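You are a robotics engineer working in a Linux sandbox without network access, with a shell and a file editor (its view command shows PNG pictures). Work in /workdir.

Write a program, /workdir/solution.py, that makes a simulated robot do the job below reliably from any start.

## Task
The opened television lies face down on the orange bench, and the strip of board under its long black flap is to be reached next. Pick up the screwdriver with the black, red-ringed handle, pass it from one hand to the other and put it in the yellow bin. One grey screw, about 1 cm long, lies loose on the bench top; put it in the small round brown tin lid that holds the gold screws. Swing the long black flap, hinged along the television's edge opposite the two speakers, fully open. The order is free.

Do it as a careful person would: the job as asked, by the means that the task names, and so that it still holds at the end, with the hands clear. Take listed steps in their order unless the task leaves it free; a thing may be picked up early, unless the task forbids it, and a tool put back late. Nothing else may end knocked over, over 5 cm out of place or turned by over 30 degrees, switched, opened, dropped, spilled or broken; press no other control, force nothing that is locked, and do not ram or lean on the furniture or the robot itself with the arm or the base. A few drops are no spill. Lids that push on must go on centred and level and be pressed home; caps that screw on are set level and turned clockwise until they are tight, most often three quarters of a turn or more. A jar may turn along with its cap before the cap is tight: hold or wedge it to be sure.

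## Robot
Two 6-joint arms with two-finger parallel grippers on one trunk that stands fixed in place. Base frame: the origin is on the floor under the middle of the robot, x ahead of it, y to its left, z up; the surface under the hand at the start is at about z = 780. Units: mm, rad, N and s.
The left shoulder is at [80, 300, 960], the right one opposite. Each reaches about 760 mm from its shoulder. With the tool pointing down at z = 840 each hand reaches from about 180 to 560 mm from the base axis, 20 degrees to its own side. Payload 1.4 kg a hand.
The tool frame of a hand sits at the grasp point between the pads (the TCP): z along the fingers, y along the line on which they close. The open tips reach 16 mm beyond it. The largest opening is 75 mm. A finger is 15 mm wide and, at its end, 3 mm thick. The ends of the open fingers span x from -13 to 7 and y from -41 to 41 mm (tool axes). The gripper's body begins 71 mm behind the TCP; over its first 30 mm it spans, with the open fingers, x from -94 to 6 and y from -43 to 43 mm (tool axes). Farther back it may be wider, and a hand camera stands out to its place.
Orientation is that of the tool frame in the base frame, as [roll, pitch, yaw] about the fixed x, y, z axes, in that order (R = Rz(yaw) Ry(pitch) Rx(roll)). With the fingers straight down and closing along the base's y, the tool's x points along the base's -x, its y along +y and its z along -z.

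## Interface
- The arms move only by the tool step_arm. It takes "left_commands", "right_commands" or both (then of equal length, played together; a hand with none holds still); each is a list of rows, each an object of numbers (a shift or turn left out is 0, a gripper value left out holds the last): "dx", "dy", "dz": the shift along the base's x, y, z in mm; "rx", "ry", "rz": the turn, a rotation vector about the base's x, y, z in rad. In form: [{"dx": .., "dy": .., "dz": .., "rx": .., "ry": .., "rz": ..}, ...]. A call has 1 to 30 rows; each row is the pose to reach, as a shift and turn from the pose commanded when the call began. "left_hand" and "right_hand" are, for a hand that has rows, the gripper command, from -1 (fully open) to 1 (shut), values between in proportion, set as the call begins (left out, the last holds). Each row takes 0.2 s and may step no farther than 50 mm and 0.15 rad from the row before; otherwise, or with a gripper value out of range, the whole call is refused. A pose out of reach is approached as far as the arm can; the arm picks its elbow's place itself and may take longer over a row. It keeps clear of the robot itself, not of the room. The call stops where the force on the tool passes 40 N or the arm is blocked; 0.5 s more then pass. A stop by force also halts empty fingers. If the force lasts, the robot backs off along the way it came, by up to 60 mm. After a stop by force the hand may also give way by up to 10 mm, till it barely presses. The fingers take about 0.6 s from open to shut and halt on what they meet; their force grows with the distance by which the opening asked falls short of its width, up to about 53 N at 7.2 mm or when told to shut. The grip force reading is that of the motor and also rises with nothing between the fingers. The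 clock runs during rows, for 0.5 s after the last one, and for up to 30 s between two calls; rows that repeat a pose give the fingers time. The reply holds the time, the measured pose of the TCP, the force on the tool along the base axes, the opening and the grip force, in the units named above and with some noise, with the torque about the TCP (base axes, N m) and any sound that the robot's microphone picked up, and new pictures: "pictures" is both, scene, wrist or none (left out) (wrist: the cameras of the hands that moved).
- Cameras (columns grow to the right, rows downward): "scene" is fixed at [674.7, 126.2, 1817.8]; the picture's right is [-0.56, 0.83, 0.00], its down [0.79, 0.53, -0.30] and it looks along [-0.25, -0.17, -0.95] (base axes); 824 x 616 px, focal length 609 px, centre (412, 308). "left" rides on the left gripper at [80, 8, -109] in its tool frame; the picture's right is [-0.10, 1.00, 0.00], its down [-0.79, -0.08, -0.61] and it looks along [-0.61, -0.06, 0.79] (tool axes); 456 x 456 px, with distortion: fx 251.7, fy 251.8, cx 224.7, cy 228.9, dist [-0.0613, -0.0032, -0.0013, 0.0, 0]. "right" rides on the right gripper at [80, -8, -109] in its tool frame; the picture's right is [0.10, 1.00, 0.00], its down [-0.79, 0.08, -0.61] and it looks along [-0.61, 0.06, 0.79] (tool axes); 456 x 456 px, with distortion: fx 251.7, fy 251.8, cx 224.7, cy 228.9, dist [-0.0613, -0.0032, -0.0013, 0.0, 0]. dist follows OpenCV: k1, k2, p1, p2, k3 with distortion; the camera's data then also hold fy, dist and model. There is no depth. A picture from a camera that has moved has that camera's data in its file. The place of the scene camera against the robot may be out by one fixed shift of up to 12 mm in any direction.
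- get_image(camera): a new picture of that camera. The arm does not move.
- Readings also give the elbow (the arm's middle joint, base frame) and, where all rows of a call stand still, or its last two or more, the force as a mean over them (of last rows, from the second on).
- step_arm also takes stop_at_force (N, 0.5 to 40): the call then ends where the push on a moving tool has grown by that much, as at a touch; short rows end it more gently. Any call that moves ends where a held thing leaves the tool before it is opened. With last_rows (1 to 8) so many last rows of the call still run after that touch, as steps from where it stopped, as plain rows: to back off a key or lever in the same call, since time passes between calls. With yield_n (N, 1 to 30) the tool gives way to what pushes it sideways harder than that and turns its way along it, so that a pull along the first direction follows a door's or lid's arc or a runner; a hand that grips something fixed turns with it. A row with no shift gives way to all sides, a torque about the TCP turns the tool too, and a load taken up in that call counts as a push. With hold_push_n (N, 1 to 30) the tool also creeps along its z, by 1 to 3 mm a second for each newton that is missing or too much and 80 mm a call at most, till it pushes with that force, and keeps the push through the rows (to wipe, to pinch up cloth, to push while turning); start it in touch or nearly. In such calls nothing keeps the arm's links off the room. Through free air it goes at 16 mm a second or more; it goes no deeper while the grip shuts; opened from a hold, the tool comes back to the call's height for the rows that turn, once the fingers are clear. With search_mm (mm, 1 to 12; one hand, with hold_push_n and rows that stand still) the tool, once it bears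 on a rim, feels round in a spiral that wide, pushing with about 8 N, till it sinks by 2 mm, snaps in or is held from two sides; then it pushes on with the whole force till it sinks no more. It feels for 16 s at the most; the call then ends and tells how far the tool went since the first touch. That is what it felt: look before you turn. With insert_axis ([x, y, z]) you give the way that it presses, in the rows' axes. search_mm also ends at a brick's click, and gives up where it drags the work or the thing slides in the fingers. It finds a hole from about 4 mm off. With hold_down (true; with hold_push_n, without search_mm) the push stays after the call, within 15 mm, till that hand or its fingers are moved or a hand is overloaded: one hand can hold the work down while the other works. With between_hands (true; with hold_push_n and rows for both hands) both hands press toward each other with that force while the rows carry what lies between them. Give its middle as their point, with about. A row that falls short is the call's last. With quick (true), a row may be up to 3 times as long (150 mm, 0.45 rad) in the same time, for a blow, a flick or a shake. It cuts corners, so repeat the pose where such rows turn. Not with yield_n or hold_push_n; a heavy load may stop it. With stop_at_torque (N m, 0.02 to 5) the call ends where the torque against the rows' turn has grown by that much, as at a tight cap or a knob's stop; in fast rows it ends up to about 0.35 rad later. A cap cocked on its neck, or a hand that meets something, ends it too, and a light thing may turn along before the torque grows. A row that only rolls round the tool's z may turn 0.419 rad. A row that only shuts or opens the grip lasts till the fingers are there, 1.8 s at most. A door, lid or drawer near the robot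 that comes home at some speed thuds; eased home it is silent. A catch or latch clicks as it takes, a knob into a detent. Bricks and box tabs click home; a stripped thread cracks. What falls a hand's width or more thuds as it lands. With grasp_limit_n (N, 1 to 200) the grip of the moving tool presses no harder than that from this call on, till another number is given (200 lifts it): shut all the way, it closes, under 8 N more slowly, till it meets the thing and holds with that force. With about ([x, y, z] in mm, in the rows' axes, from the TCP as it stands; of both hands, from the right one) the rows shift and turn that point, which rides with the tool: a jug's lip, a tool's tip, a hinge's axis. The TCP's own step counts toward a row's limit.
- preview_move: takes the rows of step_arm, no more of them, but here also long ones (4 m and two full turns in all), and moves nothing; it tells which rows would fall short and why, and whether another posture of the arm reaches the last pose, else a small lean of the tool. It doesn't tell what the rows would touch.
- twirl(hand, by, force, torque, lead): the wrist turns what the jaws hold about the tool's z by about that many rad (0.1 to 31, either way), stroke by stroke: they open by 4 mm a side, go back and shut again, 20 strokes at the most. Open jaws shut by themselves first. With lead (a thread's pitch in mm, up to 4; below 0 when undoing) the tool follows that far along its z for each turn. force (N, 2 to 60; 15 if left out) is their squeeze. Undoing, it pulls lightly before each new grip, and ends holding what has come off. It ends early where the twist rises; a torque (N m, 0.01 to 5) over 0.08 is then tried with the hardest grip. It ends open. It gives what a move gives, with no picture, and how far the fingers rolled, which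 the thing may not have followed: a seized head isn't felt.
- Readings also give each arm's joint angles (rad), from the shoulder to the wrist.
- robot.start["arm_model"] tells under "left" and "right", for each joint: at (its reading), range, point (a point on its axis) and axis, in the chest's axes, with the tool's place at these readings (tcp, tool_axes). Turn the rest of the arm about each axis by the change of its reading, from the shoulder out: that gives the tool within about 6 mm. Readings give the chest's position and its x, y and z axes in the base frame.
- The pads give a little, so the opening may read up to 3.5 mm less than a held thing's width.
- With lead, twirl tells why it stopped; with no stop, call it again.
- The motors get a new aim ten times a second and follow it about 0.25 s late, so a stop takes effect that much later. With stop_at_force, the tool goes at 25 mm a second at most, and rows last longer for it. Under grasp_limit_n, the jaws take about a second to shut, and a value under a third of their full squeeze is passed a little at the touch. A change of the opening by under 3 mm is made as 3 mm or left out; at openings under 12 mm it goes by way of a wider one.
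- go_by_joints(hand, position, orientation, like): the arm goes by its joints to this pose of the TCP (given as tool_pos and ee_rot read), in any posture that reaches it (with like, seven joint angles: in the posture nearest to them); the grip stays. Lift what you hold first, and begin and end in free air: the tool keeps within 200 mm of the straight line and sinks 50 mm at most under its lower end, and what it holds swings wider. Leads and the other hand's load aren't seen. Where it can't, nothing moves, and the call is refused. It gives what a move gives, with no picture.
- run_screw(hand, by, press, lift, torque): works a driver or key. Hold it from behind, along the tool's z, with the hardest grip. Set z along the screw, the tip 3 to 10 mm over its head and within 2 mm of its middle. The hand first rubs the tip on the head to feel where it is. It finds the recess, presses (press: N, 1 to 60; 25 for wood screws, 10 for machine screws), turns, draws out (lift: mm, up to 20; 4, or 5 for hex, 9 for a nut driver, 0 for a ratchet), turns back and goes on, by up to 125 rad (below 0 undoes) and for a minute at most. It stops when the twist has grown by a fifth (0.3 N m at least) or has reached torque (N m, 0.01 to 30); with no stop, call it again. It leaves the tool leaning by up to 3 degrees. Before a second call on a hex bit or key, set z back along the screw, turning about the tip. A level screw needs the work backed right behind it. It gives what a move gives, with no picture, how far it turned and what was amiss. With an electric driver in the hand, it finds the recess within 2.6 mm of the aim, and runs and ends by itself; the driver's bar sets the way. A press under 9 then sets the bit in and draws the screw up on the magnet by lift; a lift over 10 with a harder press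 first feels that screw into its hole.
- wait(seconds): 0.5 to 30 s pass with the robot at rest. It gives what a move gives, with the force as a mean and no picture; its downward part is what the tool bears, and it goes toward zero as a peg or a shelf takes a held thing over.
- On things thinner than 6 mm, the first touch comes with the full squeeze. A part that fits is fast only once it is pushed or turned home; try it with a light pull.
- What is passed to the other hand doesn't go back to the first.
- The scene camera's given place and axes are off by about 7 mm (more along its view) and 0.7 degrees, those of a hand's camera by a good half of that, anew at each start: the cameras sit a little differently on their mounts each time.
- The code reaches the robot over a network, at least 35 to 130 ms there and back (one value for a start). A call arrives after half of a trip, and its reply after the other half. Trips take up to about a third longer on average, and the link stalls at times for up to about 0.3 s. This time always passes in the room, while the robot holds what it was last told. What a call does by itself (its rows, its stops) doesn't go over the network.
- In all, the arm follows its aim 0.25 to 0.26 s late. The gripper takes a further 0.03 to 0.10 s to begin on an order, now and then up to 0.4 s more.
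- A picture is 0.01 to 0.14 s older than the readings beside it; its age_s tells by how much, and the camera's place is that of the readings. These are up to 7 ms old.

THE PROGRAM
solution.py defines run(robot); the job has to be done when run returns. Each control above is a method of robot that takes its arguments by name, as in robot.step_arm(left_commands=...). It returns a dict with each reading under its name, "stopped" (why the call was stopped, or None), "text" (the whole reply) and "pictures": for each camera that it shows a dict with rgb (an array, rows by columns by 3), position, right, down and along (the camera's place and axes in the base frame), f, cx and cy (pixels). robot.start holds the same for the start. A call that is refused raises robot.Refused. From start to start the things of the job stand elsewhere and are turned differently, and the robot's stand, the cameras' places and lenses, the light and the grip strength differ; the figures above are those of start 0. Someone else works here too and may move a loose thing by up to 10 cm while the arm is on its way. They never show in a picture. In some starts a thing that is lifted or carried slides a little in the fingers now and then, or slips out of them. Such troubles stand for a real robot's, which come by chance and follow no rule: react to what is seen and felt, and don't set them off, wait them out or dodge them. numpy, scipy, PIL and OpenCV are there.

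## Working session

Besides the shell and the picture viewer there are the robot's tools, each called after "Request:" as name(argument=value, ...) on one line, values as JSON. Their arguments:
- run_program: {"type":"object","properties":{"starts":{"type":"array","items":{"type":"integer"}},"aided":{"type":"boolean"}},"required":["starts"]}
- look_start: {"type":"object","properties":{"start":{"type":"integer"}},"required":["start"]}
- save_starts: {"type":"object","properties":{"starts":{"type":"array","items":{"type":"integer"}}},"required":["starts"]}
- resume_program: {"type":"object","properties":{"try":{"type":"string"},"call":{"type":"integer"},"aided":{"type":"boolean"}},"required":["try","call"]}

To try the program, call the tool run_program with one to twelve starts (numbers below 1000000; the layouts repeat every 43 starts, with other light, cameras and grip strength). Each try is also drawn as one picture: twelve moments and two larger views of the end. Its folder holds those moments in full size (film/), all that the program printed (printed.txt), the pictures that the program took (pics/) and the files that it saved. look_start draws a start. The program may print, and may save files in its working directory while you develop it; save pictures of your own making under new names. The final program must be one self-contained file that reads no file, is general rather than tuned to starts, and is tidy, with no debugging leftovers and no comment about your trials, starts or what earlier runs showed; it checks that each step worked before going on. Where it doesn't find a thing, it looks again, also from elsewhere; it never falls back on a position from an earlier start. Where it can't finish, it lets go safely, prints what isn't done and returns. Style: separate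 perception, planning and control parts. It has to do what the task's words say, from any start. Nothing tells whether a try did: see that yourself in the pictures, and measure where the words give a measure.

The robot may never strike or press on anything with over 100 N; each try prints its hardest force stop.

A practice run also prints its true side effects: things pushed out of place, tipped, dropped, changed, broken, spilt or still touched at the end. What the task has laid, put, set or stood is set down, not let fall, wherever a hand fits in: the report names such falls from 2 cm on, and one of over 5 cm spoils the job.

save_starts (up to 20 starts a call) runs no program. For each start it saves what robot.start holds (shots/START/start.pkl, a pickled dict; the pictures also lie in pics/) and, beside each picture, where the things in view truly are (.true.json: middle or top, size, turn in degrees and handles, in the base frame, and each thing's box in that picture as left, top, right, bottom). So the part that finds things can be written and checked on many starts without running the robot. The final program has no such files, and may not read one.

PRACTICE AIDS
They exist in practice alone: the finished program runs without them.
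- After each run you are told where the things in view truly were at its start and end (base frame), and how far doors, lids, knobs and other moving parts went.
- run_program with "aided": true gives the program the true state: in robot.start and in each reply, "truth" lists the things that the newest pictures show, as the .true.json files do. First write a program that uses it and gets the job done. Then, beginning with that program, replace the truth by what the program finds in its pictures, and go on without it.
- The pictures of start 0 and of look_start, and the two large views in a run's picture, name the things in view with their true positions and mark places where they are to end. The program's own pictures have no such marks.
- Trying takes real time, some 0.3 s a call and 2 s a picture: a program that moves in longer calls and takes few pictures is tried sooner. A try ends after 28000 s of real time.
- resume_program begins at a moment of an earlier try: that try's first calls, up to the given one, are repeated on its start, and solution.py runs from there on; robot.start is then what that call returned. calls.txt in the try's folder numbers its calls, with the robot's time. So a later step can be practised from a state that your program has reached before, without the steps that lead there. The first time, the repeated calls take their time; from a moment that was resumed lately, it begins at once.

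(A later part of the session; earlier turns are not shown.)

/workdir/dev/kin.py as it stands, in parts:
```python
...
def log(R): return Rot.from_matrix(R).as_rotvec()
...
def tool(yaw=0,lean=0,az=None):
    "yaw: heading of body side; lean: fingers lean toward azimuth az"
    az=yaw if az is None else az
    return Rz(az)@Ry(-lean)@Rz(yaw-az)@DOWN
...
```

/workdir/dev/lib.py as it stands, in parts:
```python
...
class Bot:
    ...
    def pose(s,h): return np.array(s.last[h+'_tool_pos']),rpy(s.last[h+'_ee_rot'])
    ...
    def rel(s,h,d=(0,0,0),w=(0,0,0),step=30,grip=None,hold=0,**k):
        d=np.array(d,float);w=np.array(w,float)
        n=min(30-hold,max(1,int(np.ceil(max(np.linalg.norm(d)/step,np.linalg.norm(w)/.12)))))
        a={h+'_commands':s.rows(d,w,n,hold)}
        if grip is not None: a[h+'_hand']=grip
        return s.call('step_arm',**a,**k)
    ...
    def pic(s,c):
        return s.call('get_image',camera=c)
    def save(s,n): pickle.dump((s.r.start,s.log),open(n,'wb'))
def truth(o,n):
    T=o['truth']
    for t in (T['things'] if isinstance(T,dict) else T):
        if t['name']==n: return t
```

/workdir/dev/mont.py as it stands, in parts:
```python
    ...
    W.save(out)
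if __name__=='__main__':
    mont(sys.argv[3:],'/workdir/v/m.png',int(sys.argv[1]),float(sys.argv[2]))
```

Request:
run_program(starts=[5])

```text
start 5: the program ran to its end; ended at 77 s after 81 calls; force stops 0; side effects: none; picture: runs/004_start5/film.png
truly, at the start (base frame, mm): black cross-head screwdriver middle [387.0, -14.0, 807.0], turned -150.0 degrees; salvage bin middle [408.0, -446.0, 817.0], turned 38.0 degrees; spare screw middle [399.0, -139.0, 784.0], turned -49.0 degrees; tin lid middle [412.0, -237.0, 784.0], turned -71.0 degrees; source board cover middle [588.0, 211.0, 808.0], turned to -0.0 degrees (shut 0.0, open 130.0); tape over the leads middle [395.0, 270.0, 800.0], its own corners [[360.0, 254.0, 799.0], [434.0, 270.0, 799.0], [431.0, 286.0, 799.0], [356.0, 270.0, 799.0]], 100% lying open; backlight lead plug middle [405.0, 241.0, 808.0], turned 170.0 degrees; key lead plug middle [384.0, 239.0, 808.0], turned 169.0 degrees; speaker lead plug middle [346.0, 235.0, 808.0], turned 170.0 degrees; spare screw middle [419.0, -246.0, 786.0], turned 63.0 degrees; backlight lead middle [359.0, 367.0, 801.0]; key lead middle [338.0, 246.0, 802.0]; spare screw middle [401.0, -230.0, 786.0], turned 24.0 degrees; left speaker lead middle [314.0, 262.0, 806.0]; spare screw middle [416.0, -225.0, 786.0], turned 3.0 degrees; tape on the backlight lead middle [370.0, 400.0, 799.0], its own corners [[338.0, 381.0, 799.0], [406.0, 403.0, 799.0], [401.0, 419.0, 799.0], [333.0, 397.0, 799.0]], 100% lying open
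truly, at the end (base frame, mm): black cross-head screwdriver middle [387.0, -14.0, 807.0], turned -150.0 degrees; salvage bin middle [408.0, -446.0, 817.0], turned 38.0 degrees; spare screw middle [399.0, -139.0, 784.0], turned -49.0 degrees; tin lid middle [412.0, -237.0, 784.0], turned -71.0 degrees; source board cover middle [588.0, 211.0, 808.0], turned to -0.0 degrees (shut 0.0, open 130.0); spare screw middle [416.0, -225.0, 786.0], turned 3.0 degrees; spare screw middle [419.0, -246.0, 786.0], turned 63.0 degrees; spare screw middle [401.0, -230.0, 786.0], turned 24.0 degrees; tape over the leads middle [395.0, 270.0, 800.0], its own corners [[360.0, 254.0, 799.0], [434.0, 270.0, 799.0], [431.0, 286.0, 799.0], [356.0, 270.0, 799.0]], 100% lying open; backlight lead plug middle [405.0, 241.0, 808.0], turned 170.0 degrees; key lead plug middle [384.0, 239.0, 808.0], turned 169.0 degrees; speaker lead plug middle [346.0, 235.0, 808.0], turned 170.0 degrees; backlight lead middle [359.0, 367.0, 801.0]; key lead middle [338.0, 246.0, 802.0]; left speaker lead middle [314.0, 262.0, 806.0]; tape on the backlight lead middle [370.0, 400.0, 799.0], its own corners [[338.0, 381.0, 799.0], [406.0, 403.0, 799.0], [401.0, 419.0, 799.0], [333.0, 397.0, 799.0]], 100% lying open
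truly, parts that move: source board cover turns from 0 (shut) to 130 (open) degrees: -0 at the start, -0 to -0 on the way, -0 at the end
  12  -2  -1] F [2.1, 0.8, 3.9] 
0,0,2    t 61.5 p [ 473.3 -189.   796.3] e [3.3 1.  7.3] dq [  1 -13  -8   7  -2  -1] F [5.4, 1.7, 2.0] 
0,0,2    t 62.3 p [ 473.2 -189.   796.1] e [3.2 1.  5.1] dq [ 1 -9 -5  1 -2 -1] F [-3.1, -0.1, 3.4] 
0,0,2    t 63.1 p [ 473.2 -188.9  796.4] e [3.2 1.1 3.4] dq [ 1 -6 -3 -5 -2 -1] F [-0.7, 0.5, 1.7] 
0,0,2    t 63.9 p [ 472.3 -189.   796.7] e [2.3 1.  1.7] dq [ 1 -3  0 -6 -2 -1] F [-0.1, -0.1, -0.3] 
0,0,2    t 64.6 p [ 471.2 -189.4  796.7] e [ 1.2  0.6 -0.3] dq [ 1  1  3 -6 -2 -1] F [1.0, -0.4, 0.7] 
0,0,2    t 65.4 p [ 469.5 -190.2  797.2] e [-0.5 -0.2 -1.8] dq [ 1  2  5 -6 -2 -1] F [2.5, 0.4, -0.7] 
0,0,2    t 66.2 p [ 467.6 -190.6  797.4] e [-2.4 -0.6 -3.6] dq [ 1  5  6 -3 -2 -1] F [-2.9, -0.6, -0.9] 
0,0,2    t 67.0 p [ 467.2 -190.5  797.9] e [-2.8 -0.5 -5.1] dq [ 1 10  7 -5 -2 -1] F [-4.5, -0.4, -1.6] 
         t 68.1 p [ 467.6 -190.4  832.8] e [-2.4 -0.4 -7.2] dq [ 1 16  4 -2 -2 -1] F [-0.3, -0.6, -2.5] 
         t 68.9 p [ 474.1 -189.1  826.6] e [4.1 0.9 6.6] dq [  1  -9 -15   7  -2  -1] F [3.5, 1.2, 1.2] 
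touch    t 70.2 p [ 471.7 -189.2  821.8] e [1.7 0.8 1.8] dq [ 1 -5  1 -6 -2 -1] F [-4.9, -0.9, -0.3] stopped in row 4 (right hand): the force on the tool changed by as much as was asked; the commanded pose now lies on the row's line, as far along as the tool got
t: 70.2
left_tool_pos: [397.6, 299.7, 885.5]
left_ee_rot: [3.135, 0.004, 3.133]
left_contact_force: [-0.5, 0.1, 0.9]
left_moment: [-0.01, 0.0, -0.01]
left_opening: 75.0
left_finger_force: 0.1
left_joint angles: [0.005, 0.466, 0.0, 1.628, 1.045, 1.578, -0.003]
left_elbow: [198.1, 298.9, 1196.1]
right
zero     t 71.0 p [ 469.2 -189.9  823.9] e [-0.8  0.1  3.9] dq [ 1 -5 -6 15 -2 -1] F [-3.1, -0.1, -0.6] 
zero     t 71.8 p [ 469.2 -189.9  823.9] e [-0.8  0.1  3.9] dq [ 1 -5 -6 15 -2 -1] F [-3.9, -1.0, -0.2] 
up2      t 72.6 p [ 468.8 -190.2  824.2] e [-1.2 -0.2  4.2] dq [ 1 -5 -6 19 -2 -1] F [-2.8, -0.6, -1.2] 
up2      t 73.3 p [ 469.3 -190.   826.3] e [-0.7  0.   6.3] dq [  1  -5 -15  26  -2  -1] F [-5.2, -1.0, -0.8] 
up2      t 74.1 p [ 468.  -189.9  826.9] e [-2.   0.1  6.9] dq [  2  -5 -17  33  -2  -1] F [-3.6, -0.4, -0.2] 
up2      t 74.9 p [ 467.6 -190.2  827.3] e [-2.4 -0.2  7.3] dq [  1  -5 -18  36  -2  -1] F [-2.1, -0.3, -1.6] 
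up2      t 75.7 p [ 467.7 -190.2  828.4] e [-2.3 -0.2  8.4] dq [  1  -5 -24  45  -2  -1] F [-2.4, 0.0, -1.6] 
up2      t 76.5 p [ 467.  -189.9  829.5] e [-3.   0.1  9.5] dq [  2  -5 -25  48  -2  -1] F [-1.0, -0.9, -2.1]
```

```bash
cd /workdir; head -64 runs/004_start5/printed.txt | cut -c1-130
```

```text
         t  1.4 p [ 428.9 -201.2  901.7] e [-1.1 -1.2  1.7] dq [-2 -9  7  1  0 -8] F [-8.0, -2.6, -1.9] 
         t  2.6 p [ 468.3 -190.4  843.4] e [-1.7 -0.4  3.4] dq [ 1 -8  1 11  0 -2] F [-3.4, -0.7, 1.4] 
wait     t  5.2 p [ 468.4 -190.2  843.5] e [-1.6 -0.2  3.5] dq [ 1 -8 -1 11  0 -2] F [-4.5, -2.1, 0.8] 
2,0,0    t  5.9 p [ 471.9 -190.5  843.3] e [-0.1 -0.5  3.3] dq [-2 -8  1  5 -2 -1] F [-0.2, 0.2, -0.8] 
2,0,0    t  6.7 p [ 473.6 -189.4  843. ] e [-0.4  0.6  3. ] dq [ 1 -9  5  0 -2  0] F [-6.0, -1.6, -0.4] 
2,0,0    t  7.5 p [ 476.  -189.1  843.1] e [0.  0.9 3.1] dq [  2 -11   8  -5  -2   1] F [-6.1, -1.7, -1.2] 
2,0,0    t  8.3 p [ 477.9 -189.3  842. ] e [-0.1  0.7  2. ] dq [  1 -12  11  -7  -2   0] F [-6.6, -2.0, 0.0] 
2,0,0    t  9.1 p [ 479.5 -189.   843.2] e [-0.5  1.   3.2] dq [  2 -13  11  -6  -1   1] F [-5.0, -2.4, -1.7] 
2,0,0    t  9.9 p [ 481.9 -188.3  843. ] e [-0.1  1.7  3. ] dq [ 3 -9  6 -1 -1  2] F [-7.7, -2.2, -0.2] 
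-2,0,0   t 10.7 p [ 482.  -188.3  843.1] e [2.  1.7 3.1] dq [ 2 -2 -9  3 -1  1] F [2.1, 0.3, 0.7] 
-2,0,0   t 11.4 p [ 478.  -189.3  839.2] e [ 0.   0.7 -0.8] dq [ 1  6 -5  5 -2  0] F [3.7, 1.1, 0.6] 
-2,0,0   t 12.2 p [ 475.6 -189.6  836.3] e [-0.4  0.4 -3.7] dq [ 0 15 -6  2 -2  1] F [5.0, 1.2, -0.3] 
-2,0,0   t 13.0 p [ 472.7 -190.2  833.4] e [-1.3 -0.2 -6.6] dq [ 1 19 -5  2 -2  0] F [6.0, 0.7, -0.6] 
-2,0,0   t 13.8 p [ 471.1 -190.4  834.4] e [-0.9 -0.4 -5.6] dq [ 0 19 -8  5 -2 -1] F [5.3, 1.5, -1.1] 
-2,0,0   t 14.6 p [ 469.1 -190.8  834.3] e [-0.9 -0.8 -5.7] dq [-1 18 -6  4 -2 -2] F [5.9, 2.6, 0.0] 
0,2,0    t 15.4 p [ 468.9 -189.6  834.1] e [-1.1 -1.6 -5.9] dq [-3 16 -1  0 -2 -6] F [3.5, -0.1, -0.1] 
0,2,0    t 16.1 p [ 468.6 -188.4  833.9] e [-1.4 -2.4 -6.1] dq [-5 14  3 -1 -3 -8] F [2.5, 0.0, -1.7] 
0,2,0    t 16.9 p [ 467.7 -186.1  833.9] e [-2.3 -2.1 -6.1] dq [-4 12  7 -3 -3 -7] F [-0.5, -1.1, -0.7] 
0,2,0    t 17.7 p [ 468.  -184.3  834.8] e [-2.  -2.3 -5.2] dq [-4  9  8 -3 -3 -5] F [-0.2, -0.6, -1.1] 
0,2,0    t 18.5 p [ 467.5 -181.8  834.8] e [-2.5 -1.8 -5.2] dq [-4  7 10 -5 -4 -5] F [-2.0, -1.2, -1.9] 
0,2,0    t 19.3 p [ 468.4 -179.2  836.4] e [-1.6 -1.2 -3.6] dq [-3  5  7 -3 -4 -6] F [-2.1, -2.1, -1.6] 
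0,-2,0   t 20.1 p [ 468.6 -180.1  836.5] e [-1.4 -0.1 -3.5] dq [ 1  7  3 -2 -4 -2] F [0.8, -0.7, -1.3] 
0,-2,0   t 20.9 p [ 468.8 -180.8  836.7] e [-1.2  1.2 -3.3] dq [ 3  9 -1 -2 -3  3] F [3.9, 1.9, 0.1] 
0,-2,0   t 21.6 p [ 469.3 -181.7  836.6] e [-0.7  2.3 -3.4] dq [ 5 12 -3  0 -3  4] F [3.1, 1.1, -0.1] 
0,-2,0   t 22.4 p [ 469.3 -183.3  836.3] e [-0.7  2.7 -3.7] dq [ 6 14 -5  2 -3  4] F [5.8, 1.6, -0.3] 
0,-2,0   t 23.2 p [ 469.2 -186.3  835.7] e [-0.8  1.7 -4.3] dq [ 3 16 -8  3 -2  3] F [2.3, 0.4, 0.3] 
0,-2,0   t 24.0 p [ 469.2 -188.3  835.2] e [-0.8  1.7 -4.8] dq [ 4 16 -8  4 -2  3] F [4.6, 1.8, -0.4] 
0,0,2    t 24.7 p [ 469.1 -188.8  835.5] e [-0.9  1.2 -6.5] dq [ 2 18 -3 -3 -2  1] F [-0.9, -0.2, -0.8] 
0,0,2    t 25.5 p [ 468.6 -188.7  836.6] e [-1.4  1.3 -7.4] dq [ 4 18  1 -4 -2  3] F [-0.8, 0.0, -2.0] 
0,0,2    t 26.3 p [ 468.3 -189.3  839.2] e [-1.7  0.7 -6.8] dq [ 2 14  5 -8 -2  1] F [3.4, 0.9, -1.1] 
0,0,2    t 27.1 p [ 467.  -189.9  840.7] e [-3.   0.1 -7.3] dq [ 2 13 10 -5 -2  1] F [4.4, 3.0, -1.8] 
0,0,2    t 27.9 p [ 466.9 -189.7  842. ] e [-3.1  0.3 -8. ] dq [ 2 17  7 -3 -2  1] F [-2.4, -0.2, -2.5] 
0,0,2    t 28.8 p [ 466.9 -189.4  844. ] e [-3.1  0.6 -8. ] dq [ 4 17  7 -3 -2  1] F [1.5, 0.2, -1.7] 
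0,0,-2   t 29.6 p [ 467.  -189.6  844. ] e [-3.   0.4 -6. ] dq [ 2 15  2  2 -2  1] F [2.7, 1.3, -1.2] 
0,0,-2   t 30.4 p [ 467.6 -188.4  843.5] e [-2.4  1.6 -4.5] dq [ 6 13 -2  6 -2  1] F [4.9, 0.7, 0.9] 
0,0,-2   t 31.2 p [ 468.9 -189.   843.3] e [-1.1  1.  -2.7] dq [ 2 11 -7  6 -2  1] F [6.0, 2.4, -0.5] 
0,0,-2   t 32.0 p [ 469.2 -188.7  841.9] e [-0.8  1.3 -2.1] dq [ 2  9 -6  6 -2  1] F [4.4, 1.4, -0.4] 
0,0,-2   t 32.8 p [ 469.6 -189.   840.8] e [-0.4  1.  -1.2] dq [ 2  6 -5  5 -2  1] F [4.1, 1.1, 0.3] 
0,0,-2   t 33.5 p [ 470.3 -188.6  840.5] e [0.3 1.4 0.5] dq [  2   4 -10   9  -2   1] F [3.4, 1.3, 0.3] 
10,10,10 t 34.3 p [ 480.3 -182.6  854.1] e [ 0.3 -2.6  4.1] dq [ -7 -15  11  -4  -1  -6] F [-11.1, -3.3, -0.3] 
dither   t 39.7 p [ 481.6 -178.8  853.8] e [1.6 1.2 3.8] dq [ 0 -6 -5  1 -3 -1] F [-2.1, -0.3, 1.6] 
-10,-10,-10 t 40.5 p [ 468.4 -187.4  834.1] e [-1.6  2.6 -5.9] dq [  6  25 -15  11  -2   5] F [11.1, 4.1, -1.3] 
dither   t 45.9 p [ 469.7 -189.4  836. ] e [-0.3  0.6 -4. ] dq [ 2 14 -6  2 -2 -1] F [4.6, 1.0, -0.8] 
         t 46.7 p [ 474.6 -188.2  823.1] e [4.6 1.8 8.1] dq [  1 -11 -15   8  -2  -1] F [1.2, 0.4, 3.2] 
0,0,-2   t 47.4 p [ 473.5 -188.7  821. ] e [3.5 1.3 8. ] dq [  1 -10 -15  10  -2  -1] F [-0.6, 0.1, 1.7] 
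0,0,-2   t 48.2 p [ 472.6 -188.5  817.9] e [2.6 1.5 6.9] dq [  2 -11 -11   9  -2  -1] F [-0.3, 0.1, 2.1] 
0,0,-2   t 49.0 p [ 472.  -188.6  815.2] e [2.  1.4 6.2] dq [  2 -11  -7   6  -2  -1] F [3.6, 1.2, 1.5] 
0,0,-2   t 49.8 p [ 472.3 -189.1  813.6] e [2.3 0.9 6.6] dq [  1 -12  -8   7   0  -1] F [-3.1, -1.4, 0.5] 
0,0,-2   t 50.6 p [ 473.  -188.6  811.7] e [3.  1.4 6.7] dq [  1 -10  -9   6  -2  -1] F [-0.3, 0.0, 1.8] 
0,0,-2   t 51.4 p [ 473.4 -188.6  810.2] e [3.4 1.4 7.2] dq [  1 -11 -12   9  -2  -1] F [0.0, -0.7, 1.8] 
0,0,-2   t 52.1 p [ 473.1 -188.3  808.6] e [3.1 1.7 7.6] dq [  2 -12 -10   8  -2  -1] F [-0.1, -0.5, 1.7] 
0,0,-2   t 52.9 p [ 473.4 -189.5  805.6] e [3.4 0.5 6.6] dq [ -1 -10 -11   8  -2  -1] F [3.8, 1.4, 1.4] 
0,0,-2   t 53.7 p [ 473.5 -188.5  804.3] e [3.5 1.5 7.3] dq [  1 -10 -13   9  -2  -1] F [0.0, -0.5, 1.0] 
0,0,-2   t 54.5 p [ 472.6 -189.   801.9] e [2.6 1.  6.9] dq [  1 -14  -6   5  -2  -1] F [0.3, 1.6, 1.6] 
0,0,-2   t 55.3 p [ 472.1 -189.   799. ] e [2.1 1.  6. ] dq [  1 -10  -9   9  -2  -1] F [-1.7, -1.6, 1.6] 
0,0,-2   t 56.0 p [ 473.2 -188.3  798.2] e [3.2 1.7 7.2] dq [  2 -11 -11   8   0  -1] F [-0.2, -0.1, 1.7] 
0,0,-2   t 56.8 p [ 473.3 -188.7  796.2] e [3.3 1.3 7.2] dq [  2 -13  -8   7   0  -1] F [1.2, 0.0, 2.7] 
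0,0,-2   t 57.6 p [ 473.3 -188.5  796. ] e [3.3 1.5 9. ] dq [  2 -16 -10  12  -2  -1] F [-0.3, 0.5, 3.8] 
0,0,-2   t 58.4 p [ 473.3 -188.7  796. ] e [ 3.3  1.3 11. ] dq [  2 -19 -12  18  -2  -1] F [2.8, 0.9, 4.0] 
0,0,-2   t 59.2 p [ 473.3 -188.8  795.9] e [ 3.3  1.2 12.9] dq [  1 -23 -14  22  -2  -1] F [2.7, 1.2, 5.4] 
0,0,2    t 60.0 p [ 473.4 -188.8  796. ] e [ 3.4  1.2 11. ] dq [  1 -19 -12  18  -2  -1] F [2.3, 0.4, 3.7] 
0,0,2    t 60.7 p [ 473.4 -188.9  796.1] e [3.4 1.1 9.1] dq [  1 -16 -10  12  -2  -1] F [2.1, 0.8, 3.9] 
0,0,2    t 61.5 p [ 473.3 -189.   796.3] e [3.3 1.  7.3] dq [  1 -13  -8   7  -2  -1] F [5.4, 1.7, 2.0] 
0,0,2    t 62.3 p [ 473.2 -189.   796.1] e [3.2 1.  5.1] dq [ 1 -9 -5  1 -2 -1] F [-3.1, -0.1, 3.4] 
```

```bash
cd /workdir; cat > solution.py <<'E'
import sys,os; sys.path.insert(0,'/workdir/dev')
from lib import *
def run(robot):
    b=Bot(robot)
    sd=np.array(truth(robot.start,'black cross-head screwdriver')['centre']); off=sd-[437,36,807]; off[2]=0
    def go(h,P,yaw,lean,az=None,pic=True,**k):
        R=tool(yaw*D,lean*D,None if az is None else az*D); p,r=b.pose(h)
        o=b.rel(h,np.array(P)-p,log(R@r.T),hold=2,pictures='wrist' if pic else 'none',**k)
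    go('left',[260,470,990],40,0,pic=False); go('right',[260,-470,990],-40,0,pic=False)
    b.pic('scene')
    for P,yaw,lean in [([400,-400,950],-15,5),([480,-420,930],-15,10),([500,-330,930],-5,10),([500,-240,930],10,10),([490,-150,930],20,10),([480,-60,930],30,10),
                       ([420,-40,920],35,0),([410,-130,920],25,0),([410,-220,920],15,0),([580,-200,920],15,25),([420,-130,900],-40,0),([420,-130,900],80,0)]:
        go('right',P,yaw,lean)
    go('right',[260,-470,990],-40,0,pic=False)
    for P,yaw,lean in [([450,300,930],0,5),([500,200,930],-10,15),([450,100,930],-25,5),([450,40,900],0,0),([450,40,900],30,0),([450,40,850],30,0),([520,150,900],-20,15),([600,290,880],5,30),([610,290,850],5,35),([560,400,900],10,25)]:
        go('left',off+P,yaw,lean)
    go('left',[260,470,990],40,0,pic=False)
    b.save('log.pkl')
E
```

```text
(no output)
```

Request:
run_program(starts=[1,6], aided=true)

```text
start 1: the program ran to its end; ended at 53 s after 27 calls; force stops 0; side effects: none; picture: runs/005_start1/film.png
truly, at the start (base frame, mm): black cross-head screwdriver middle [487.0, -14.0, 807.0], turned -150.0 degrees; salvage bin middle [514.0, -390.0, 817.0], turned -22.0 degrees; spare screw middle [426.0, -234.0, 784.0], turned -177.0 degrees; tin lid middle [621.0, -243.0, 784.0], turned 77.0 degrees; source board cover middle [688.0, 211.0, 808.0], turned to -0.0 degrees (shut 0.0, open 130.0); left speaker middle [377.0, 304.0, 813.0], turned -85.0 degrees; left speaker lead middle [414.0, 262.0, 806.0]; key lead middle [438.0, 246.0, 802.0]; speaker lead plug middle [446.0, 235.0, 808.0], turned 170.0 degrees; backlight lead middle [459.0, 367.0, 801.0]; key lead plug middle [484.0, 239.0, 808.0], turned 169.0 degrees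; tape over the leads middle [495.0, 270.0, 800.0], its own corners [[460.0, 254.0, 799.0], [534.0, 270.0, 799.0], [531.0, 286.0, 799.0], [456.0, 270.0, 799.0]], 100% lying open; tape on the bracket middle [400.0, 192.0, 801.0], its own corners [[388.0, 231.0, 801.0], [395.0, 151.0, 801.0], [413.0, 153.0, 801.0], [405.0, 233.0, 801.0]], 100% lying open; board screw middle [437.0, 188.0, 804.0], turned -85.0 degrees; backlight lead plug middle [505.0, 241.0, 808.0], turned 170.0 degrees; right speaker lead middle [427.0, 182.0, 803.0]
truly, at the end (base frame, mm): black cross-head screwdriver middle [487.0, -14.0, 807.0], turned -150.0 degrees; salvage bin middle [514.0, -390.0, 817.0], turned -22.0 degrees; spare screw middle [426.0, -234.0, 784.0], turned -177.0 degrees; tin lid middle [621.0, -243.0, 784.0], turned 77.0 degrees; source board cover middle [688.0, 211.0, 808.0], turned to -0.0 degrees (shut 0.0, open 130.0); left speaker middle [377.0, 304.0, 813.0], turned -85.0 degrees; tape on the backlight lead middle [470.0, 400.0, 799.0], its own corners [[438.0, 381.0, 799.0], [506.0, 403.0, 799.0], [501.0, 419.0, 799.0], [433.0, 397.0, 799.0]], 100% lying open; backlight lead middle [459.0, 367.0, 801.0]; left speaker lead middle [414.0, 262.0, 806.0]; key lead middle [438.0, 246.0, 802.0]; speaker lead plug middle [446.0, 235.0, 808.0], turned 170.0 degrees; tape over the leads middle [495.0, 270.0, 800.0], its own corners [[460.0, 254.0, 799.0], [534.0, 270.0, 799.0], [531.0, 286.0, 799.0], [456.0, 270.0, 799.0]], 100% lying open; key and sensor board middle [369.0, 186.0, 795.0], turned -85.0 degrees; tape on the bracket middle [400.0, 192.0, 801.0], its own corners [[388.0, 231.0, 801.0], [395.0, 151.0, 801.0], [413.0, 153.0, 801.0], [405.0, 233.0, 801.0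]], 100% lying open; key lead plug middle [484.0, 239.0, 808.0], turned 169.0 degrees; backlight lead plug middle [505.0, 241.0, 808.0], turned 170.0 degrees
truly, parts that move: source board cover turns from 0 (shut) to 130 (open) degrees: -0 at the start, -0 to -0 on the way, -0 at the end

start 6: the program ran to its end; ended at 59 s after 27 calls; force stops 0; side effects: none; picture: runs/005_start6/film.png
truly, at the start (base frame, mm): black cross-head screwdriver middle [437.0, 36.0, 807.0], turned -150.0 degrees; salvage bin middle [450.0, -320.0, 817.0], turned 0.0 degrees; tin lid middle [561.0, -331.0, 784.0], turned -14.0 degrees; source board cover middle [638.0, 261.0, 808.0], turned to -0.0 degrees (shut 0.0, open 130.0); speaker lead plug middle [396.0, 285.0, 808.0], turned 170.0 degrees; key lead middle [388.0, 296.0, 802.0]; key lead plug middle [434.0, 289.0, 808.0], turned 169.0 degrees; left speaker lead middle [364.0, 312.0, 806.0]; backlight lead plug middle [455.0, 291.0, 808.0], turned 170.0 degrees; tape over the leads middle [445.0, 320.0, 800.0], its own corners [[410.0, 304.0, 799.0], [484.0, 320.0, 799.0], [481.0, 336.0, 799.0], [406.0, 320.0, 799.0]], 100% lying open; board screw middle [387.0, 238.0, 804.0], turned -85.0 degrees; right speaker lead middle [377.0, 232.0, 803.0]; tape on the bracket middle [350.0, 242.0, 801.0], its own corners [[338.0, 281.0, 801.0], [345.0, 201.0, 801.0], [363.0, 203.0, 801.0], [355.0, 283.0, 801.0]], 100% lying open; left speaker middle [327.0, 354.0, 813.0], turned -85.0 degrees; television bezel middle [483.0, 252.0, 789.0], turned -85.0 degrees; key and sensor board middle [319.0, 236.0, 795.0], turned -85.0 degrees
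truly, at the end (base frame, mm): black cross-head screwdriver middle [437.0, 36.0, 807.0], turned -150.0 degrees; salvage bin middle [450.0, -320.0, 817.0], turned 0.0 degrees; tin lid middle [561.0, -331.0, 784.0], turned -14.0 degrees; source board cover middle [638.0, 261.0, 808.0], turned to -0.0 degrees (shut 0.0, open 130.0); left speaker middle [327.0, 354.0, 813.0], turned -85.0 degrees; backlight lead middle [409.0, 417.0, 801.0]; left speaker lead middle [364.0, 312.0, 806.0]; key lead middle [388.0, 296.0, 802.0]; speaker lead plug middle [396.0, 285.0, 808.0], turned 170.0 degrees; tape over the leads middle [445.0, 320.0, 800.0], its own corners [[410.0, 304.0, 799.0], [484.0, 320.0, 799.0], [481.0, 336.0, 799.0], [406.0, 320.0, 799.0]], 100% lying open; key lead plug middle [434.0, 289.0, 808.0], turned 169.0 degrees; tape on the bracket middle [350.0, 242.0, 801.0], its own corners [[338.0, 281.0, 801.0], [345.0, 201.0, 801.0], [363.0, 203.0, 801.0], [355.0, 283.0, 801.0]], 100% lying open; key and sensor board middle [319.0, 236.0, 795.0], turned -85.0 degrees; backlight lead plug middle [455.0, 291.0, 808.0], turned 170.0 degrees; right speaker lead middle [377.0, 232.0, 803.0]; television bezel middle [483.0, 252.0, 789.0], turned -85.0 degrees
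truly, parts that move: source board cover turns from 0 (shut) to 130 (open) degrees: -0 at the start, -0 to -0 on the way, -0 at the end
```

```bash
cd /workdir; cat > dev/geo.py <<'E'
import numpy as np, cv2, pickle
from kin import *
np.set_printoptions(precision=2,suppress=True,linewidth=170)
class Cam:
    def __init__(s,p):
        s.rgb=p['rgb']; s.C=np.array(p['position'],float); s.R=Rot.from_matrix(np.array([p['right'],p['down'],p['along']]).T).as_matrix()
        s.K=np.array([[p['f'],0,p['cx']],[0,p.get('fy',p['f']),p['cy']],[0,0,1]]); s.d=np.array(p.get('dist',np.zeros(5)),float)
    def proj(s,X,C=None,R=None):
        C=s.C if C is None else C; R=s.R if R is None else R
        c=(np.asarray(X,float)-C)@R; z=np.maximum(c[...,2],1e-3); x=c[...,0]/z; y=c[...,1]/z; r2=np.minimum(x*x+y*y,2.5); k1,k2,p1,p2,k3=s.d
        g=1+r2*(k1+r2*(k2+r2*k3)); xd=x*g+2*p1*x*y+p2*(r2+2*x*x); yd=y*g+p1*(r2+2*y*y)+2*p2*x*y
        return np.stack([xd*s.K[0,0]+s.K[0,2],yd*s.K[1,1]+s.K[1,2]],-1)
    def ray(s,uv):
        n=cv2.undistortPoints(np.asarray(uv,float).reshape(-1,1,2),s.K,s.d).reshape(-1,2)
        return np.c_[n,np.ones(len(n))]@s.R.T
    def on(s,uv,z):
        r=s.ray(uv); return s.C+r*((z-s.C[2])/r[:,2])[:,None]
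    def ortho(s,x0,x1,y0,y1,z,res=1.):
        X,Y=np.meshgrid(np.arange(x0,x1,res),np.arange(y0,y1,res),indexing='ij')
        uv=s.proj(np.stack([X,Y,np.full_like(X,z)],-1)).astype(np.float32)
        return cv2.remap(s.rgb,uv[...,0],uv[...,1],cv2.INTER_CUBIC)
E
python3 - <<'E'
import sys; sys.path.insert(0,'dev')
from geo import *
from PIL import Image
rows=[]
for s in [1,6]:
    st,L=pickle.load(open(f'runs/005_start{s}/log.pkl','rb'))
    for n,k,o in L:
        if 'scene' in o.get('pictures',{}): rows.append(Cam(o['pictures']['scene']).ortho(250.,800,-600,650,790,1.))
    for n,k,o in L:
        for t in o.get('truth',[]):
            if t['name']=='spare screw' and t['tilt']==0: scr=t['centre']
    print(scr)
Image.fromarray(np.vstack(rows)).save('v/m.png')
E
```

```text
[426.0, -234.0, 784.0]
[459.0, -211.0, 784.0]
```

View /workdir/v/m.png

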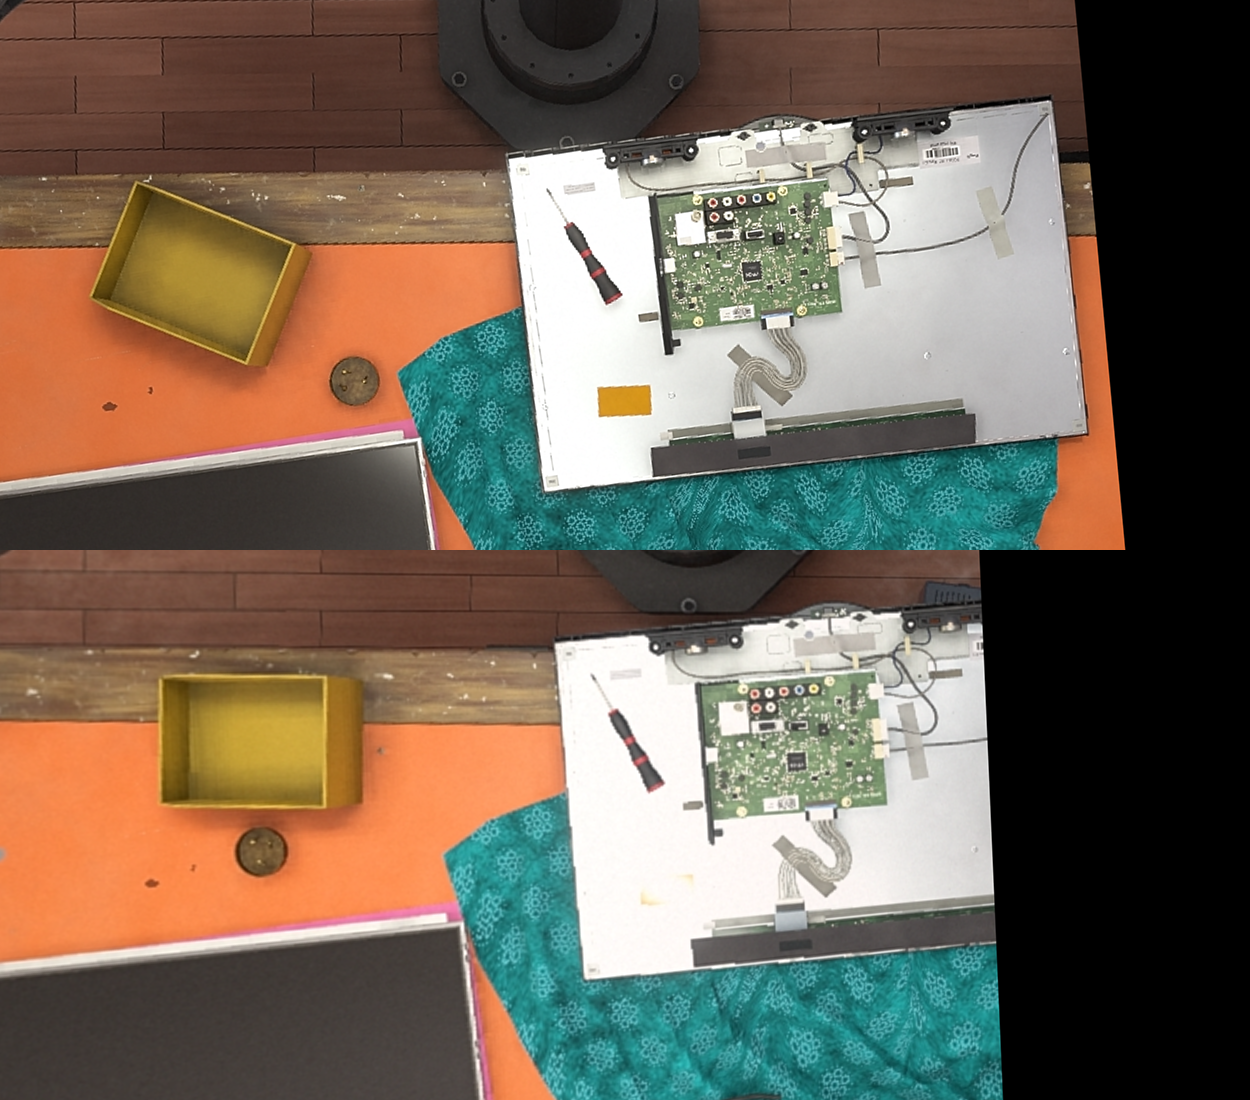

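```bash
cd /workdir; cat > dev/ba.py <<'E'
import sys; sys.path.insert(0,'/workdir/dev')
from geo import *
from scipy.optimize import least_squares
from scipy.sparse import lil_matrix
def rpy(e): return Rot.from_euler('xyz',e).as_matrix()
def load(path):
    st,L=pickle.load(open(path,'rb')); V=[]
    last=dict(st)
    for n,k,o in L:
        last.update(o)
        for c,p in o.get('pictures',{}).items():
            cam=Cam(p); cam.name=c; cam.truth=o.get('truth')
            if c!='scene':
                cam.P=np.array(last[c+'_tool_pos']); cam.T=rpy(last[c+'_ee_rot']); cam.q=np.array(last[c+'_joint angles'])[[0,1,3,4,5,6]]
            V.append(cam)
    return st,V
def feats(cam,res=.8):
    x0,x1,y0,y1=280,800,-620,620
    X,Y=np.meshgrid(np.arange(x0,x1,res),np.arange(y0,y1,res),indexing='ij')
    W=np.stack([X,Y,np.full_like(X,785)],-1); uv=cam.proj(W).astype(np.float32)
    g=cv2.cvtColor(cam.rgb,cv2.COLOR_RGB2GRAY); m=np.full(g.shape,255,np.uint8)
    if cam.name!='scene':
        cv2.fillPoly(m,[np.array([[155,175],[30,310],[80,456],[400,456],[450,310],[295,175],[275,175],[275,295],[180,295],[180,175]])],0)
    o=cv2.remap(g,uv[...,0],uv[...,1],cv2.INTER_CUBIC); m=cv2.remap(m,uv[...,0],uv[...,1],cv2.INTER_NEAREST)
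    if cam.name!='scene':
        d=W-cam.C; m[(np.linalg.norm(d,axis=-1)>430)|(d@cam.R[:,2]<50)]=0
    m=cv2.erode(m,np.ones((11,11),np.uint8))
    kp,de=cv2.SIFT_create(contrastThreshold=.012).detectAndCompute(o,m)
    xy=np.array([[x0+k.pt[1]*res,y0+k.pt[0]*res,785] for k in kp]); 
    de=np.sqrt(de/de.sum(1,keepdims=True))
    return xy[:,:2],cam.proj(xy),de
def match(A,B):
    d=np.linalg.norm(A[0][:,None]-B[0][None],axis=-1); s=A[2]@B[2].T; s[d>70]=0
    j=s.argmax(1); i=np.arange(len(j)); ok=(s.argmax(0)[j]==i)&(s[i,j]>.88)
    i=i[ok]; j=j[ok]
    if len(i)<12: return []
    H,inl=cv2.findHomography(A[0][i],B[0][j],cv2.RANSAC,3.0)
    if H is None or inl.sum()<12: return []
    inl=inl.ravel()>0
    return list(zip(i[inl],j[inl]))
def run(path):
    st,V=load(path); F=[feats(c) for c in V]
    off=np.array([t for t in st['truth'] if t['name'].startswith('black')][0]['centre'])-[437,36,807]
    I,J,U1,U2=[],[],[],[]
    for a in range(len(V)):
        for b in range(a+1,len(V)):
            M=match(F[a],F[b])
            if len(M)>50: M=[M[k] for k in np.random.choice(len(M),50,replace=False)]
            for i,j in M: I.append(a);J.append(b);U1.append(V[a].ray(F[a][1][i])[0]@V[a].R);U2.append(V[b].ray(F[b][1][j])[0]@V[b].R)
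    I,J,U1,U2=map(np.array,(I,J,U1,U2)); n=len(V)
    C0=np.array([c.C for c in V]); R0=np.array([c.R for c in V]); f=np.array([c.K[0,0] for c in V])
    def poses(x):
        x=x[:6*n].reshape(n,6); return C0+x[:,:3],Rot.from_rotvec(x[:,3:]/200).as_matrix()@R0
    def geom(x,z):
        C,R=poses(x); r1=np.einsum('nij,nj->ni',R[I],U1); r2=np.einsum('nij,nj->ni',R[J],U2)
        t1=(z-C[I,2])/r1[:,2]; t2=(z-C[J,2])/r2[:,2]
        return C[I]+r1*t1[:,None],C[J]+r2*t2[:,None],np.hypot(t1/f[I],t2/f[J])
    x=np.zeros(6*n)
    for it in range(3):
        A,B,s=geom(x,785); m=(A+B)/2-off
        loc=(m-[490,253,0])@Rz(5.5*D); tv=(abs(loc[:,0])<168)&(abs(loc[:,1])<272)
        board=(abs(loc[:,0]+35)<100)&(abs(loc[:,1]+48)<95)
        z=np.where(tv,np.where(board,804,799.5),780.3)
        def res(x):
            A,B,s=geom(x,z); e=((A-B)[:,:2]/s[:,None]).ravel()
            w=np.ones((n,6))*[.1,.1,.1,.04,.04,.04]
            w[[c.name=='scene' for c in V]]=[.1,.1,.1,.5,.5,.5]
            return np.r_[e,(x.reshape(n,6)*w).ravel()*.5]
        r=least_squares(res,x,loss='cauchy',f_scale=[5,1,.5][it],max_nfev=25); x=r.x
    print('matches',len(I),'median px',np.median(abs(r.fun[:2*len(I)])))
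    C,R=poses(x)
    for k,c in enumerate(V):
        c.Ct,c.Rt=C[k],R[k]
        E=R[k]@c.R.T
        if c.name=='scene': print('scene',C[k]-c.C,log(E)/D); continue
        Pt=C[k]+E@(c.P-c.C)
        chk=''
        for t in c.truth:
            if t['name'] in('spare screw','board screw') and 'box' in t and t['tilt']==0:
                b=t['box']; chk=str(c.proj(t['centre'],C[k],R[k])-[(b[0]+b[2])/2,(b[1]+b[3])/2])
        print(c.name,np.round(c.P),'n',(I==k).sum()+(J==k).sum(),'dP',Pt-c.P,'rot',log(E)/D,'intool',c.T.T@log(E)/D,chk)
    pickle.dump((st,V),open(path.replace('log.pkl','ba.pkl'),'wb'))
if __name__=='__main__':
    for p in sys.argv[1:]: run(p)
E
time python3 dev/ba.py runs/005_start1/log.pkl runs/005_start6/log.pkl
```

```text
matches 6391 median px 0.21379656798701052
scene [-1.54 17.67 -8.29] [-0.29  0.43 -0.54]
right [ 398. -400.  952.] n 438 dP [6.01 7.17 0.2 ] rot [ 1.31 -3.54  3.99] intool [-2.55 -3.05 -3.79] 
right [ 481. -424.  931.] n 446 dP [3.96 6.06 0.64] rot [ 1.06 -3.23  4.15] intool [-2.54 -2.87 -3.76] 
right [ 500. -326.  930.] n 629 dP [4.24 8.34 0.74] rot [ 1.57 -2.92  4.31] intool [-2.55 -2.75 -3.94] 
right [ 501. -242.  929.] n 614 dP [ 4.15 10.79  0.24] rot [ 1.86 -2.44  4.27] intool [-2.15 -2.74 -3.94] 
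right [ 490. -148.  931.] n 641 dP [ 3.86 11.97 -1.31] rot [ 2.22 -1.93  4.37] intool [-2.17 -2.58 -4.05] 
right [480. -59. 925.] n 654 dP [ 6.74 13.04  3.94] rot [ 3.51 -2.63  4.35] intool [-2.42 -4.04 -4.  ] 
right [428. -47. 918.] n 766 dP [ 2.48 12.44 -5.04] rot [ 3.24 -0.53  3.95] intool [-2.47 -2.25 -3.91] 
right [ 406. -132.  917.] n 514 dP [ 4.43 14.12 -4.08] rot [ 3.26 -1.15  3.82] intool [-2.4  -2.43 -3.86] 
right [ 414. -214.  927.] n 641 dP [ 6.07 12.25 -1.99] rot [ 3.   -1.98  3.86] intool [-2.48 -2.69 -3.8 ] 
right [ 577. -202.  926.] n 575 dP [ 1.3  10.68  2.07] rot [ 0.71 -2.68  4.83] intool [-2.02 -2.78 -4.38] 
right [ 425. -133.  892.] n 539 dP [ 1.47  7.73 -0.01] rot [ 3.26 -1.89  3.85] intool [-3.75  0.6  -3.82] 
right [ 419. -128.  899.] n 614 dP [ 3.18 17.81 -3.9 ] rot [ 3.13 -0.78  3.68] intool [ 0.21 -3.15 -3.74] 
left [496. 251. 936.] n 419 dP [ 1.36  2.36 -2.64] rot [ 2.48 -1.78 -0.9 ] intool [-2.37 -1.78  1.15] 
left [548. 159. 938.] n 486 dP [2.3  0.02 0.2 ] rot [ 1.98 -2.37 -0.66] intool [-2.09 -2.    1.28] 
left [538. 151. 918.] n 509 dP [ 0.5   2.84 -3.14] rot [ 1.97 -2.08 -0.52] intool [-2.17 -1.67  0.99] 
left [535. 142. 921.] n 528 dP [-0.02  2.38 -2.38] rot [ 1.99 -2.19 -0.69] intool [-2.15 -1.79  1.19] 
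left [535. 136. 925.] n 573 dP [ 0.72  2.23 -2.27] rot [ 1.93 -2.26 -0.65] intool [-2.06 -1.92  1.15] 
left [525. 113. 906.] n 616 dP [ 1.36  2.19 -4.42] rot [ 2.16 -1.62 -0.79] intool [-2.04 -1.51  1.2 ] 
left [530. 112. 912.] n 660 dP [ 3.2   1.12 -0.86] rot [ 1.9  -2.19 -0.63] intool [-1.85 -2.05  1.08] 
left [646. 241. 884.] n 458 dP [-2.37 -1.47 -0.09] rot [ 2.21 -1.48  0.03] intool [-1.82 -1.66  1.01] 
left [658. 241. 834.] n 106 dP [-4.36 -0.65  0.76] rot [ 1.6  -1.35 -0.07] intool [-1.2  -1.48  0.88] 
left [613. 348. 898.] n 341 dP [-2.36 -4.11  0.88] rot [ 2.93 -0.58  0.63] intool [-2.79 -1.09  0.61] 
matches 7254 median px 0.2098580854346297
scene [  7.09   1.62 -31.95] [-0.21  0.35 -0.49]
right [ 399. -400.  957.] n 365 dP [-7.61 13.53 -7.46] rot [ 2.76  1.9  -3.78] intool [-1.78  2.53  3.99] 
right [ 481. -420.  930.] n 113 dP [-11.34  12.15  -8.48] rot [ 2.78  1.72 -3.47] intool [-1.58  2.38  3.82] 
right [ 499. -328.  931.] n 664 dP [-10.99   8.18  -8.07] rot [ 2.24  2.53 -3.53] intool [-1.39  2.69  3.83] 
right [ 499. -242.  929.] n 770 dP [-10.9    3.89  -7.56] rot [ 1.42  3.05 -3.53] intool [-1.25  2.79  3.8 ] 
right [ 492. -148.  933.] n 776 dP [-10.15  -0.5   -8.83] rot [ 0.67  3.16 -3.44] intool [-1.12  2.72  3.68] 
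right [479. -61. 927.] n 757 dP [-9.36 -5.03 -9.99] rot [-0.18  3.15 -3.46] intool [-0.81  2.82  3.66] 
right [428. -37. 908.] n 753 dP [-5.09 -5.48 -9.24] rot [-0.64  2.69 -3.78] intool [-0.91  2.57  3.81] 
right [ 404. -132.  926.] n 784 dP [-7.73  1.57 -7.65] rot [-0.27  2.59 -3.67] intool [-1.04  2.46  3.62] 
right [ 409. -220.  922.] n 757 dP [-8.38  5.33 -6.65] rot [ 0.74  2.8  -3.7 ] intool [-1.41  2.54  3.7 ] 
right [ 579. -200.  927.] n 663 dP [-13.04   1.39 -12.18] rot [ 2.06  3.1  -2.6 ] intool [-1.37  2.47  3.56] 
right [ 422. -133.  890.] n 735 dP [-2.38 -4.35 -7.25] rot [ 0.04  2.59 -3.86] intool [1.61 2.04 3.84] 
right [ 420. -128.  900.] n 793 dP [-12.89  -5.66  -7.47] rot [-0.07  3.09 -3.88] intool [-3.06  0.52  3.87] 
left [448. 300. 936.] n 314 dP [  5.24 -12.05  -9.41] rot [-1.15  1.39  0.1 ] intool [ 1.12  1.4  -0.23] 
left [501. 202. 928.] n 572 dP [ 2.51 -9.37 -9.97] rot [-0.85  1.66 -0.18] intool [ 1.14  1.48 -0.12] 
left [451. 100. 931.] n 744 dP [  2.5   -6.08 -10.65] rot [-0.19  1.86  0.05] intool [ 0.95  1.61 -0.13] 
left [456.  54. 908.] n 758 dP [  4.28  -1.68 -10.78] rot [-0.07  1.53  0.17] intool [ 0.24  1.51 -0.21] 
left [442.  40. 890.] n 805 dP [  1.74   2.29 -10.84] rot [ 0.12  1.85 -0.  ] intool [-1.03  1.54  0.01] 
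left [450.  38. 852.] n 750 dP [  0.68   1.83 -10.01] rot [0.25 1.73 0.07] intool [-1.08  1.37 -0.09] 
left [521. 152. 898.] n 816 dP [  0.79 -10.49 -10.24] rot [-0.41  1.92 -0.33] intool [1.08 1.68 0.05] 
left [600. 289. 888.] n 305 dP [  1.17 -13.95  -8.9 ] rot [-1.41  1.51 -0.97] intool [1.61 1.61 0.15] 
left [612. 290. 855.] n 213 dP [  1.01 -12.48  -7.43] rot [-1.37  1.5  -0.73] intool [ 1.42  1.62 -0.13] 
left [556. 401. 886.] n 255 dP [  4.38 -16.22  -9.39] rot [-1.82  1.23 -0.68] intool [1.71 1.54 0.  ] 
real	1m21.274s
user	1m58.196s
sys	0m12.094s
```

```bash
cd /workdir; python3 - <<'E'
import pickle
st,L=pickle.load(open('runs/005_start1/log.pkl','rb'))
for i,(n,k,o) in enumerate(L):
    if n=='step_arm' and (o['stopped'] or not o['text'].startswith('t:') or 12<i<21): print(i,o['stopped'],o['text'][:o['text'].find('t: ')],o['right_tool_pos'],o['left_tool_pos'],o['right_joint angles'], [k for k in o if k not in st])
print(L[18][2]['text'][-600:])
E
```

```text
13 None  [424.9, -133.4, 891.6] [262.7, 467.7, 986.3] [0.339, 0.62, 0.0, 1.363, 1.159, 1.581, 1.03] ['left_mean force', 'right_mean force', "right joints allow a turn about the tool's z of"]
14 None  [419.4, -128.2, 899.0] [262.8, 467.8, 986.4] [0.527, 0.649, 0.0, 1.286, 1.223, 1.566, -0.855] ['left_mean force', 'right_mean force', "right joints allow a turn about the tool's z of"]
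15 None  [256.2, -464.4, 993.2] [262.8, 467.9, 986.7] [-0.689, 0.093, 0.0, 1.676, 1.358, 1.583, -0.005] ['left_mean force', 'right_mean force', "right joints allow a turn about the tool's z of"]
16 None  [256.3, -464.6, 993.3] [496.5, 251.2, 935.8] [-0.689, 0.093, 0.0, 1.676, 1.358, 1.583, -0.005] ['left_mean force', 'right_mean force', "left joints allow a turn about the tool's z of"]
17 None  [256.0, -464.9, 993.3] [548.4, 158.7, 938.2] [-0.691, 0.093, 0.0, 1.676, 1.358, 1.583, -0.005] ['left hand out of reach, approached as far as the arm can', "left joints allow a turn about the tool's z of"]
18 None  [256.0, -464.9, 993.3] [538.4, 151.1, 917.8] [-0.691, 0.093, 0.0, 1.676, 1.358, 1.583, -0.005] ['left hand out of reach, approached as far as the arm can', "left joints allow a turn about the tool's z of"]
19 None  [256.1, -464.9, 993.3] [535.3, 141.6, 921.4] [-0.691, 0.093, 0.0, 1.674, 1.358, 1.583, -0.005] ['left hand out of reach, approached as far as the arm can', "left joints allow a turn about the tool's z of"]
20 None  [256.1, -464.9, 993.3] [534.7, 136.5, 925.4] [-0.691, 0.093, 0.0, 1.674, 1.358, 1.583, -0.005] ['left hand out of reach, approached as far as the arm can', "left joints allow a turn about the tool's z of"]
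ut of reach, approached as far as the arm can: row 1 (row 1: the arm can't take that pose from this posture; short by 20.0 mm and 0.052 rad)
right_tool_pos: [256.0, -464.9, 993.3]
right_ee_rot: [-3.129, 0.016, 2.456]
right_contact_force: [-1.0, 2.5, -1.8]
right_moment: [-0.03, -0.02, 0.0]
right_opening: 75.1
right_finger_force: 0.0
right_joint angles: [-0.691, 0.093, 0.0, 1.676, 1.358, 1.583, -0.005]
right_elbow: [94.1, -328.1, 1223.0]
left joints allow a turn about the tool's z of: [2.094, -1.92]
chest position: [0.1, 0.1, 959.9]
chest axes: [[1.0, 0.0, 0.0], [0.0, 1.0, 0.0], [0.0, 0.0, 1.0]]
```

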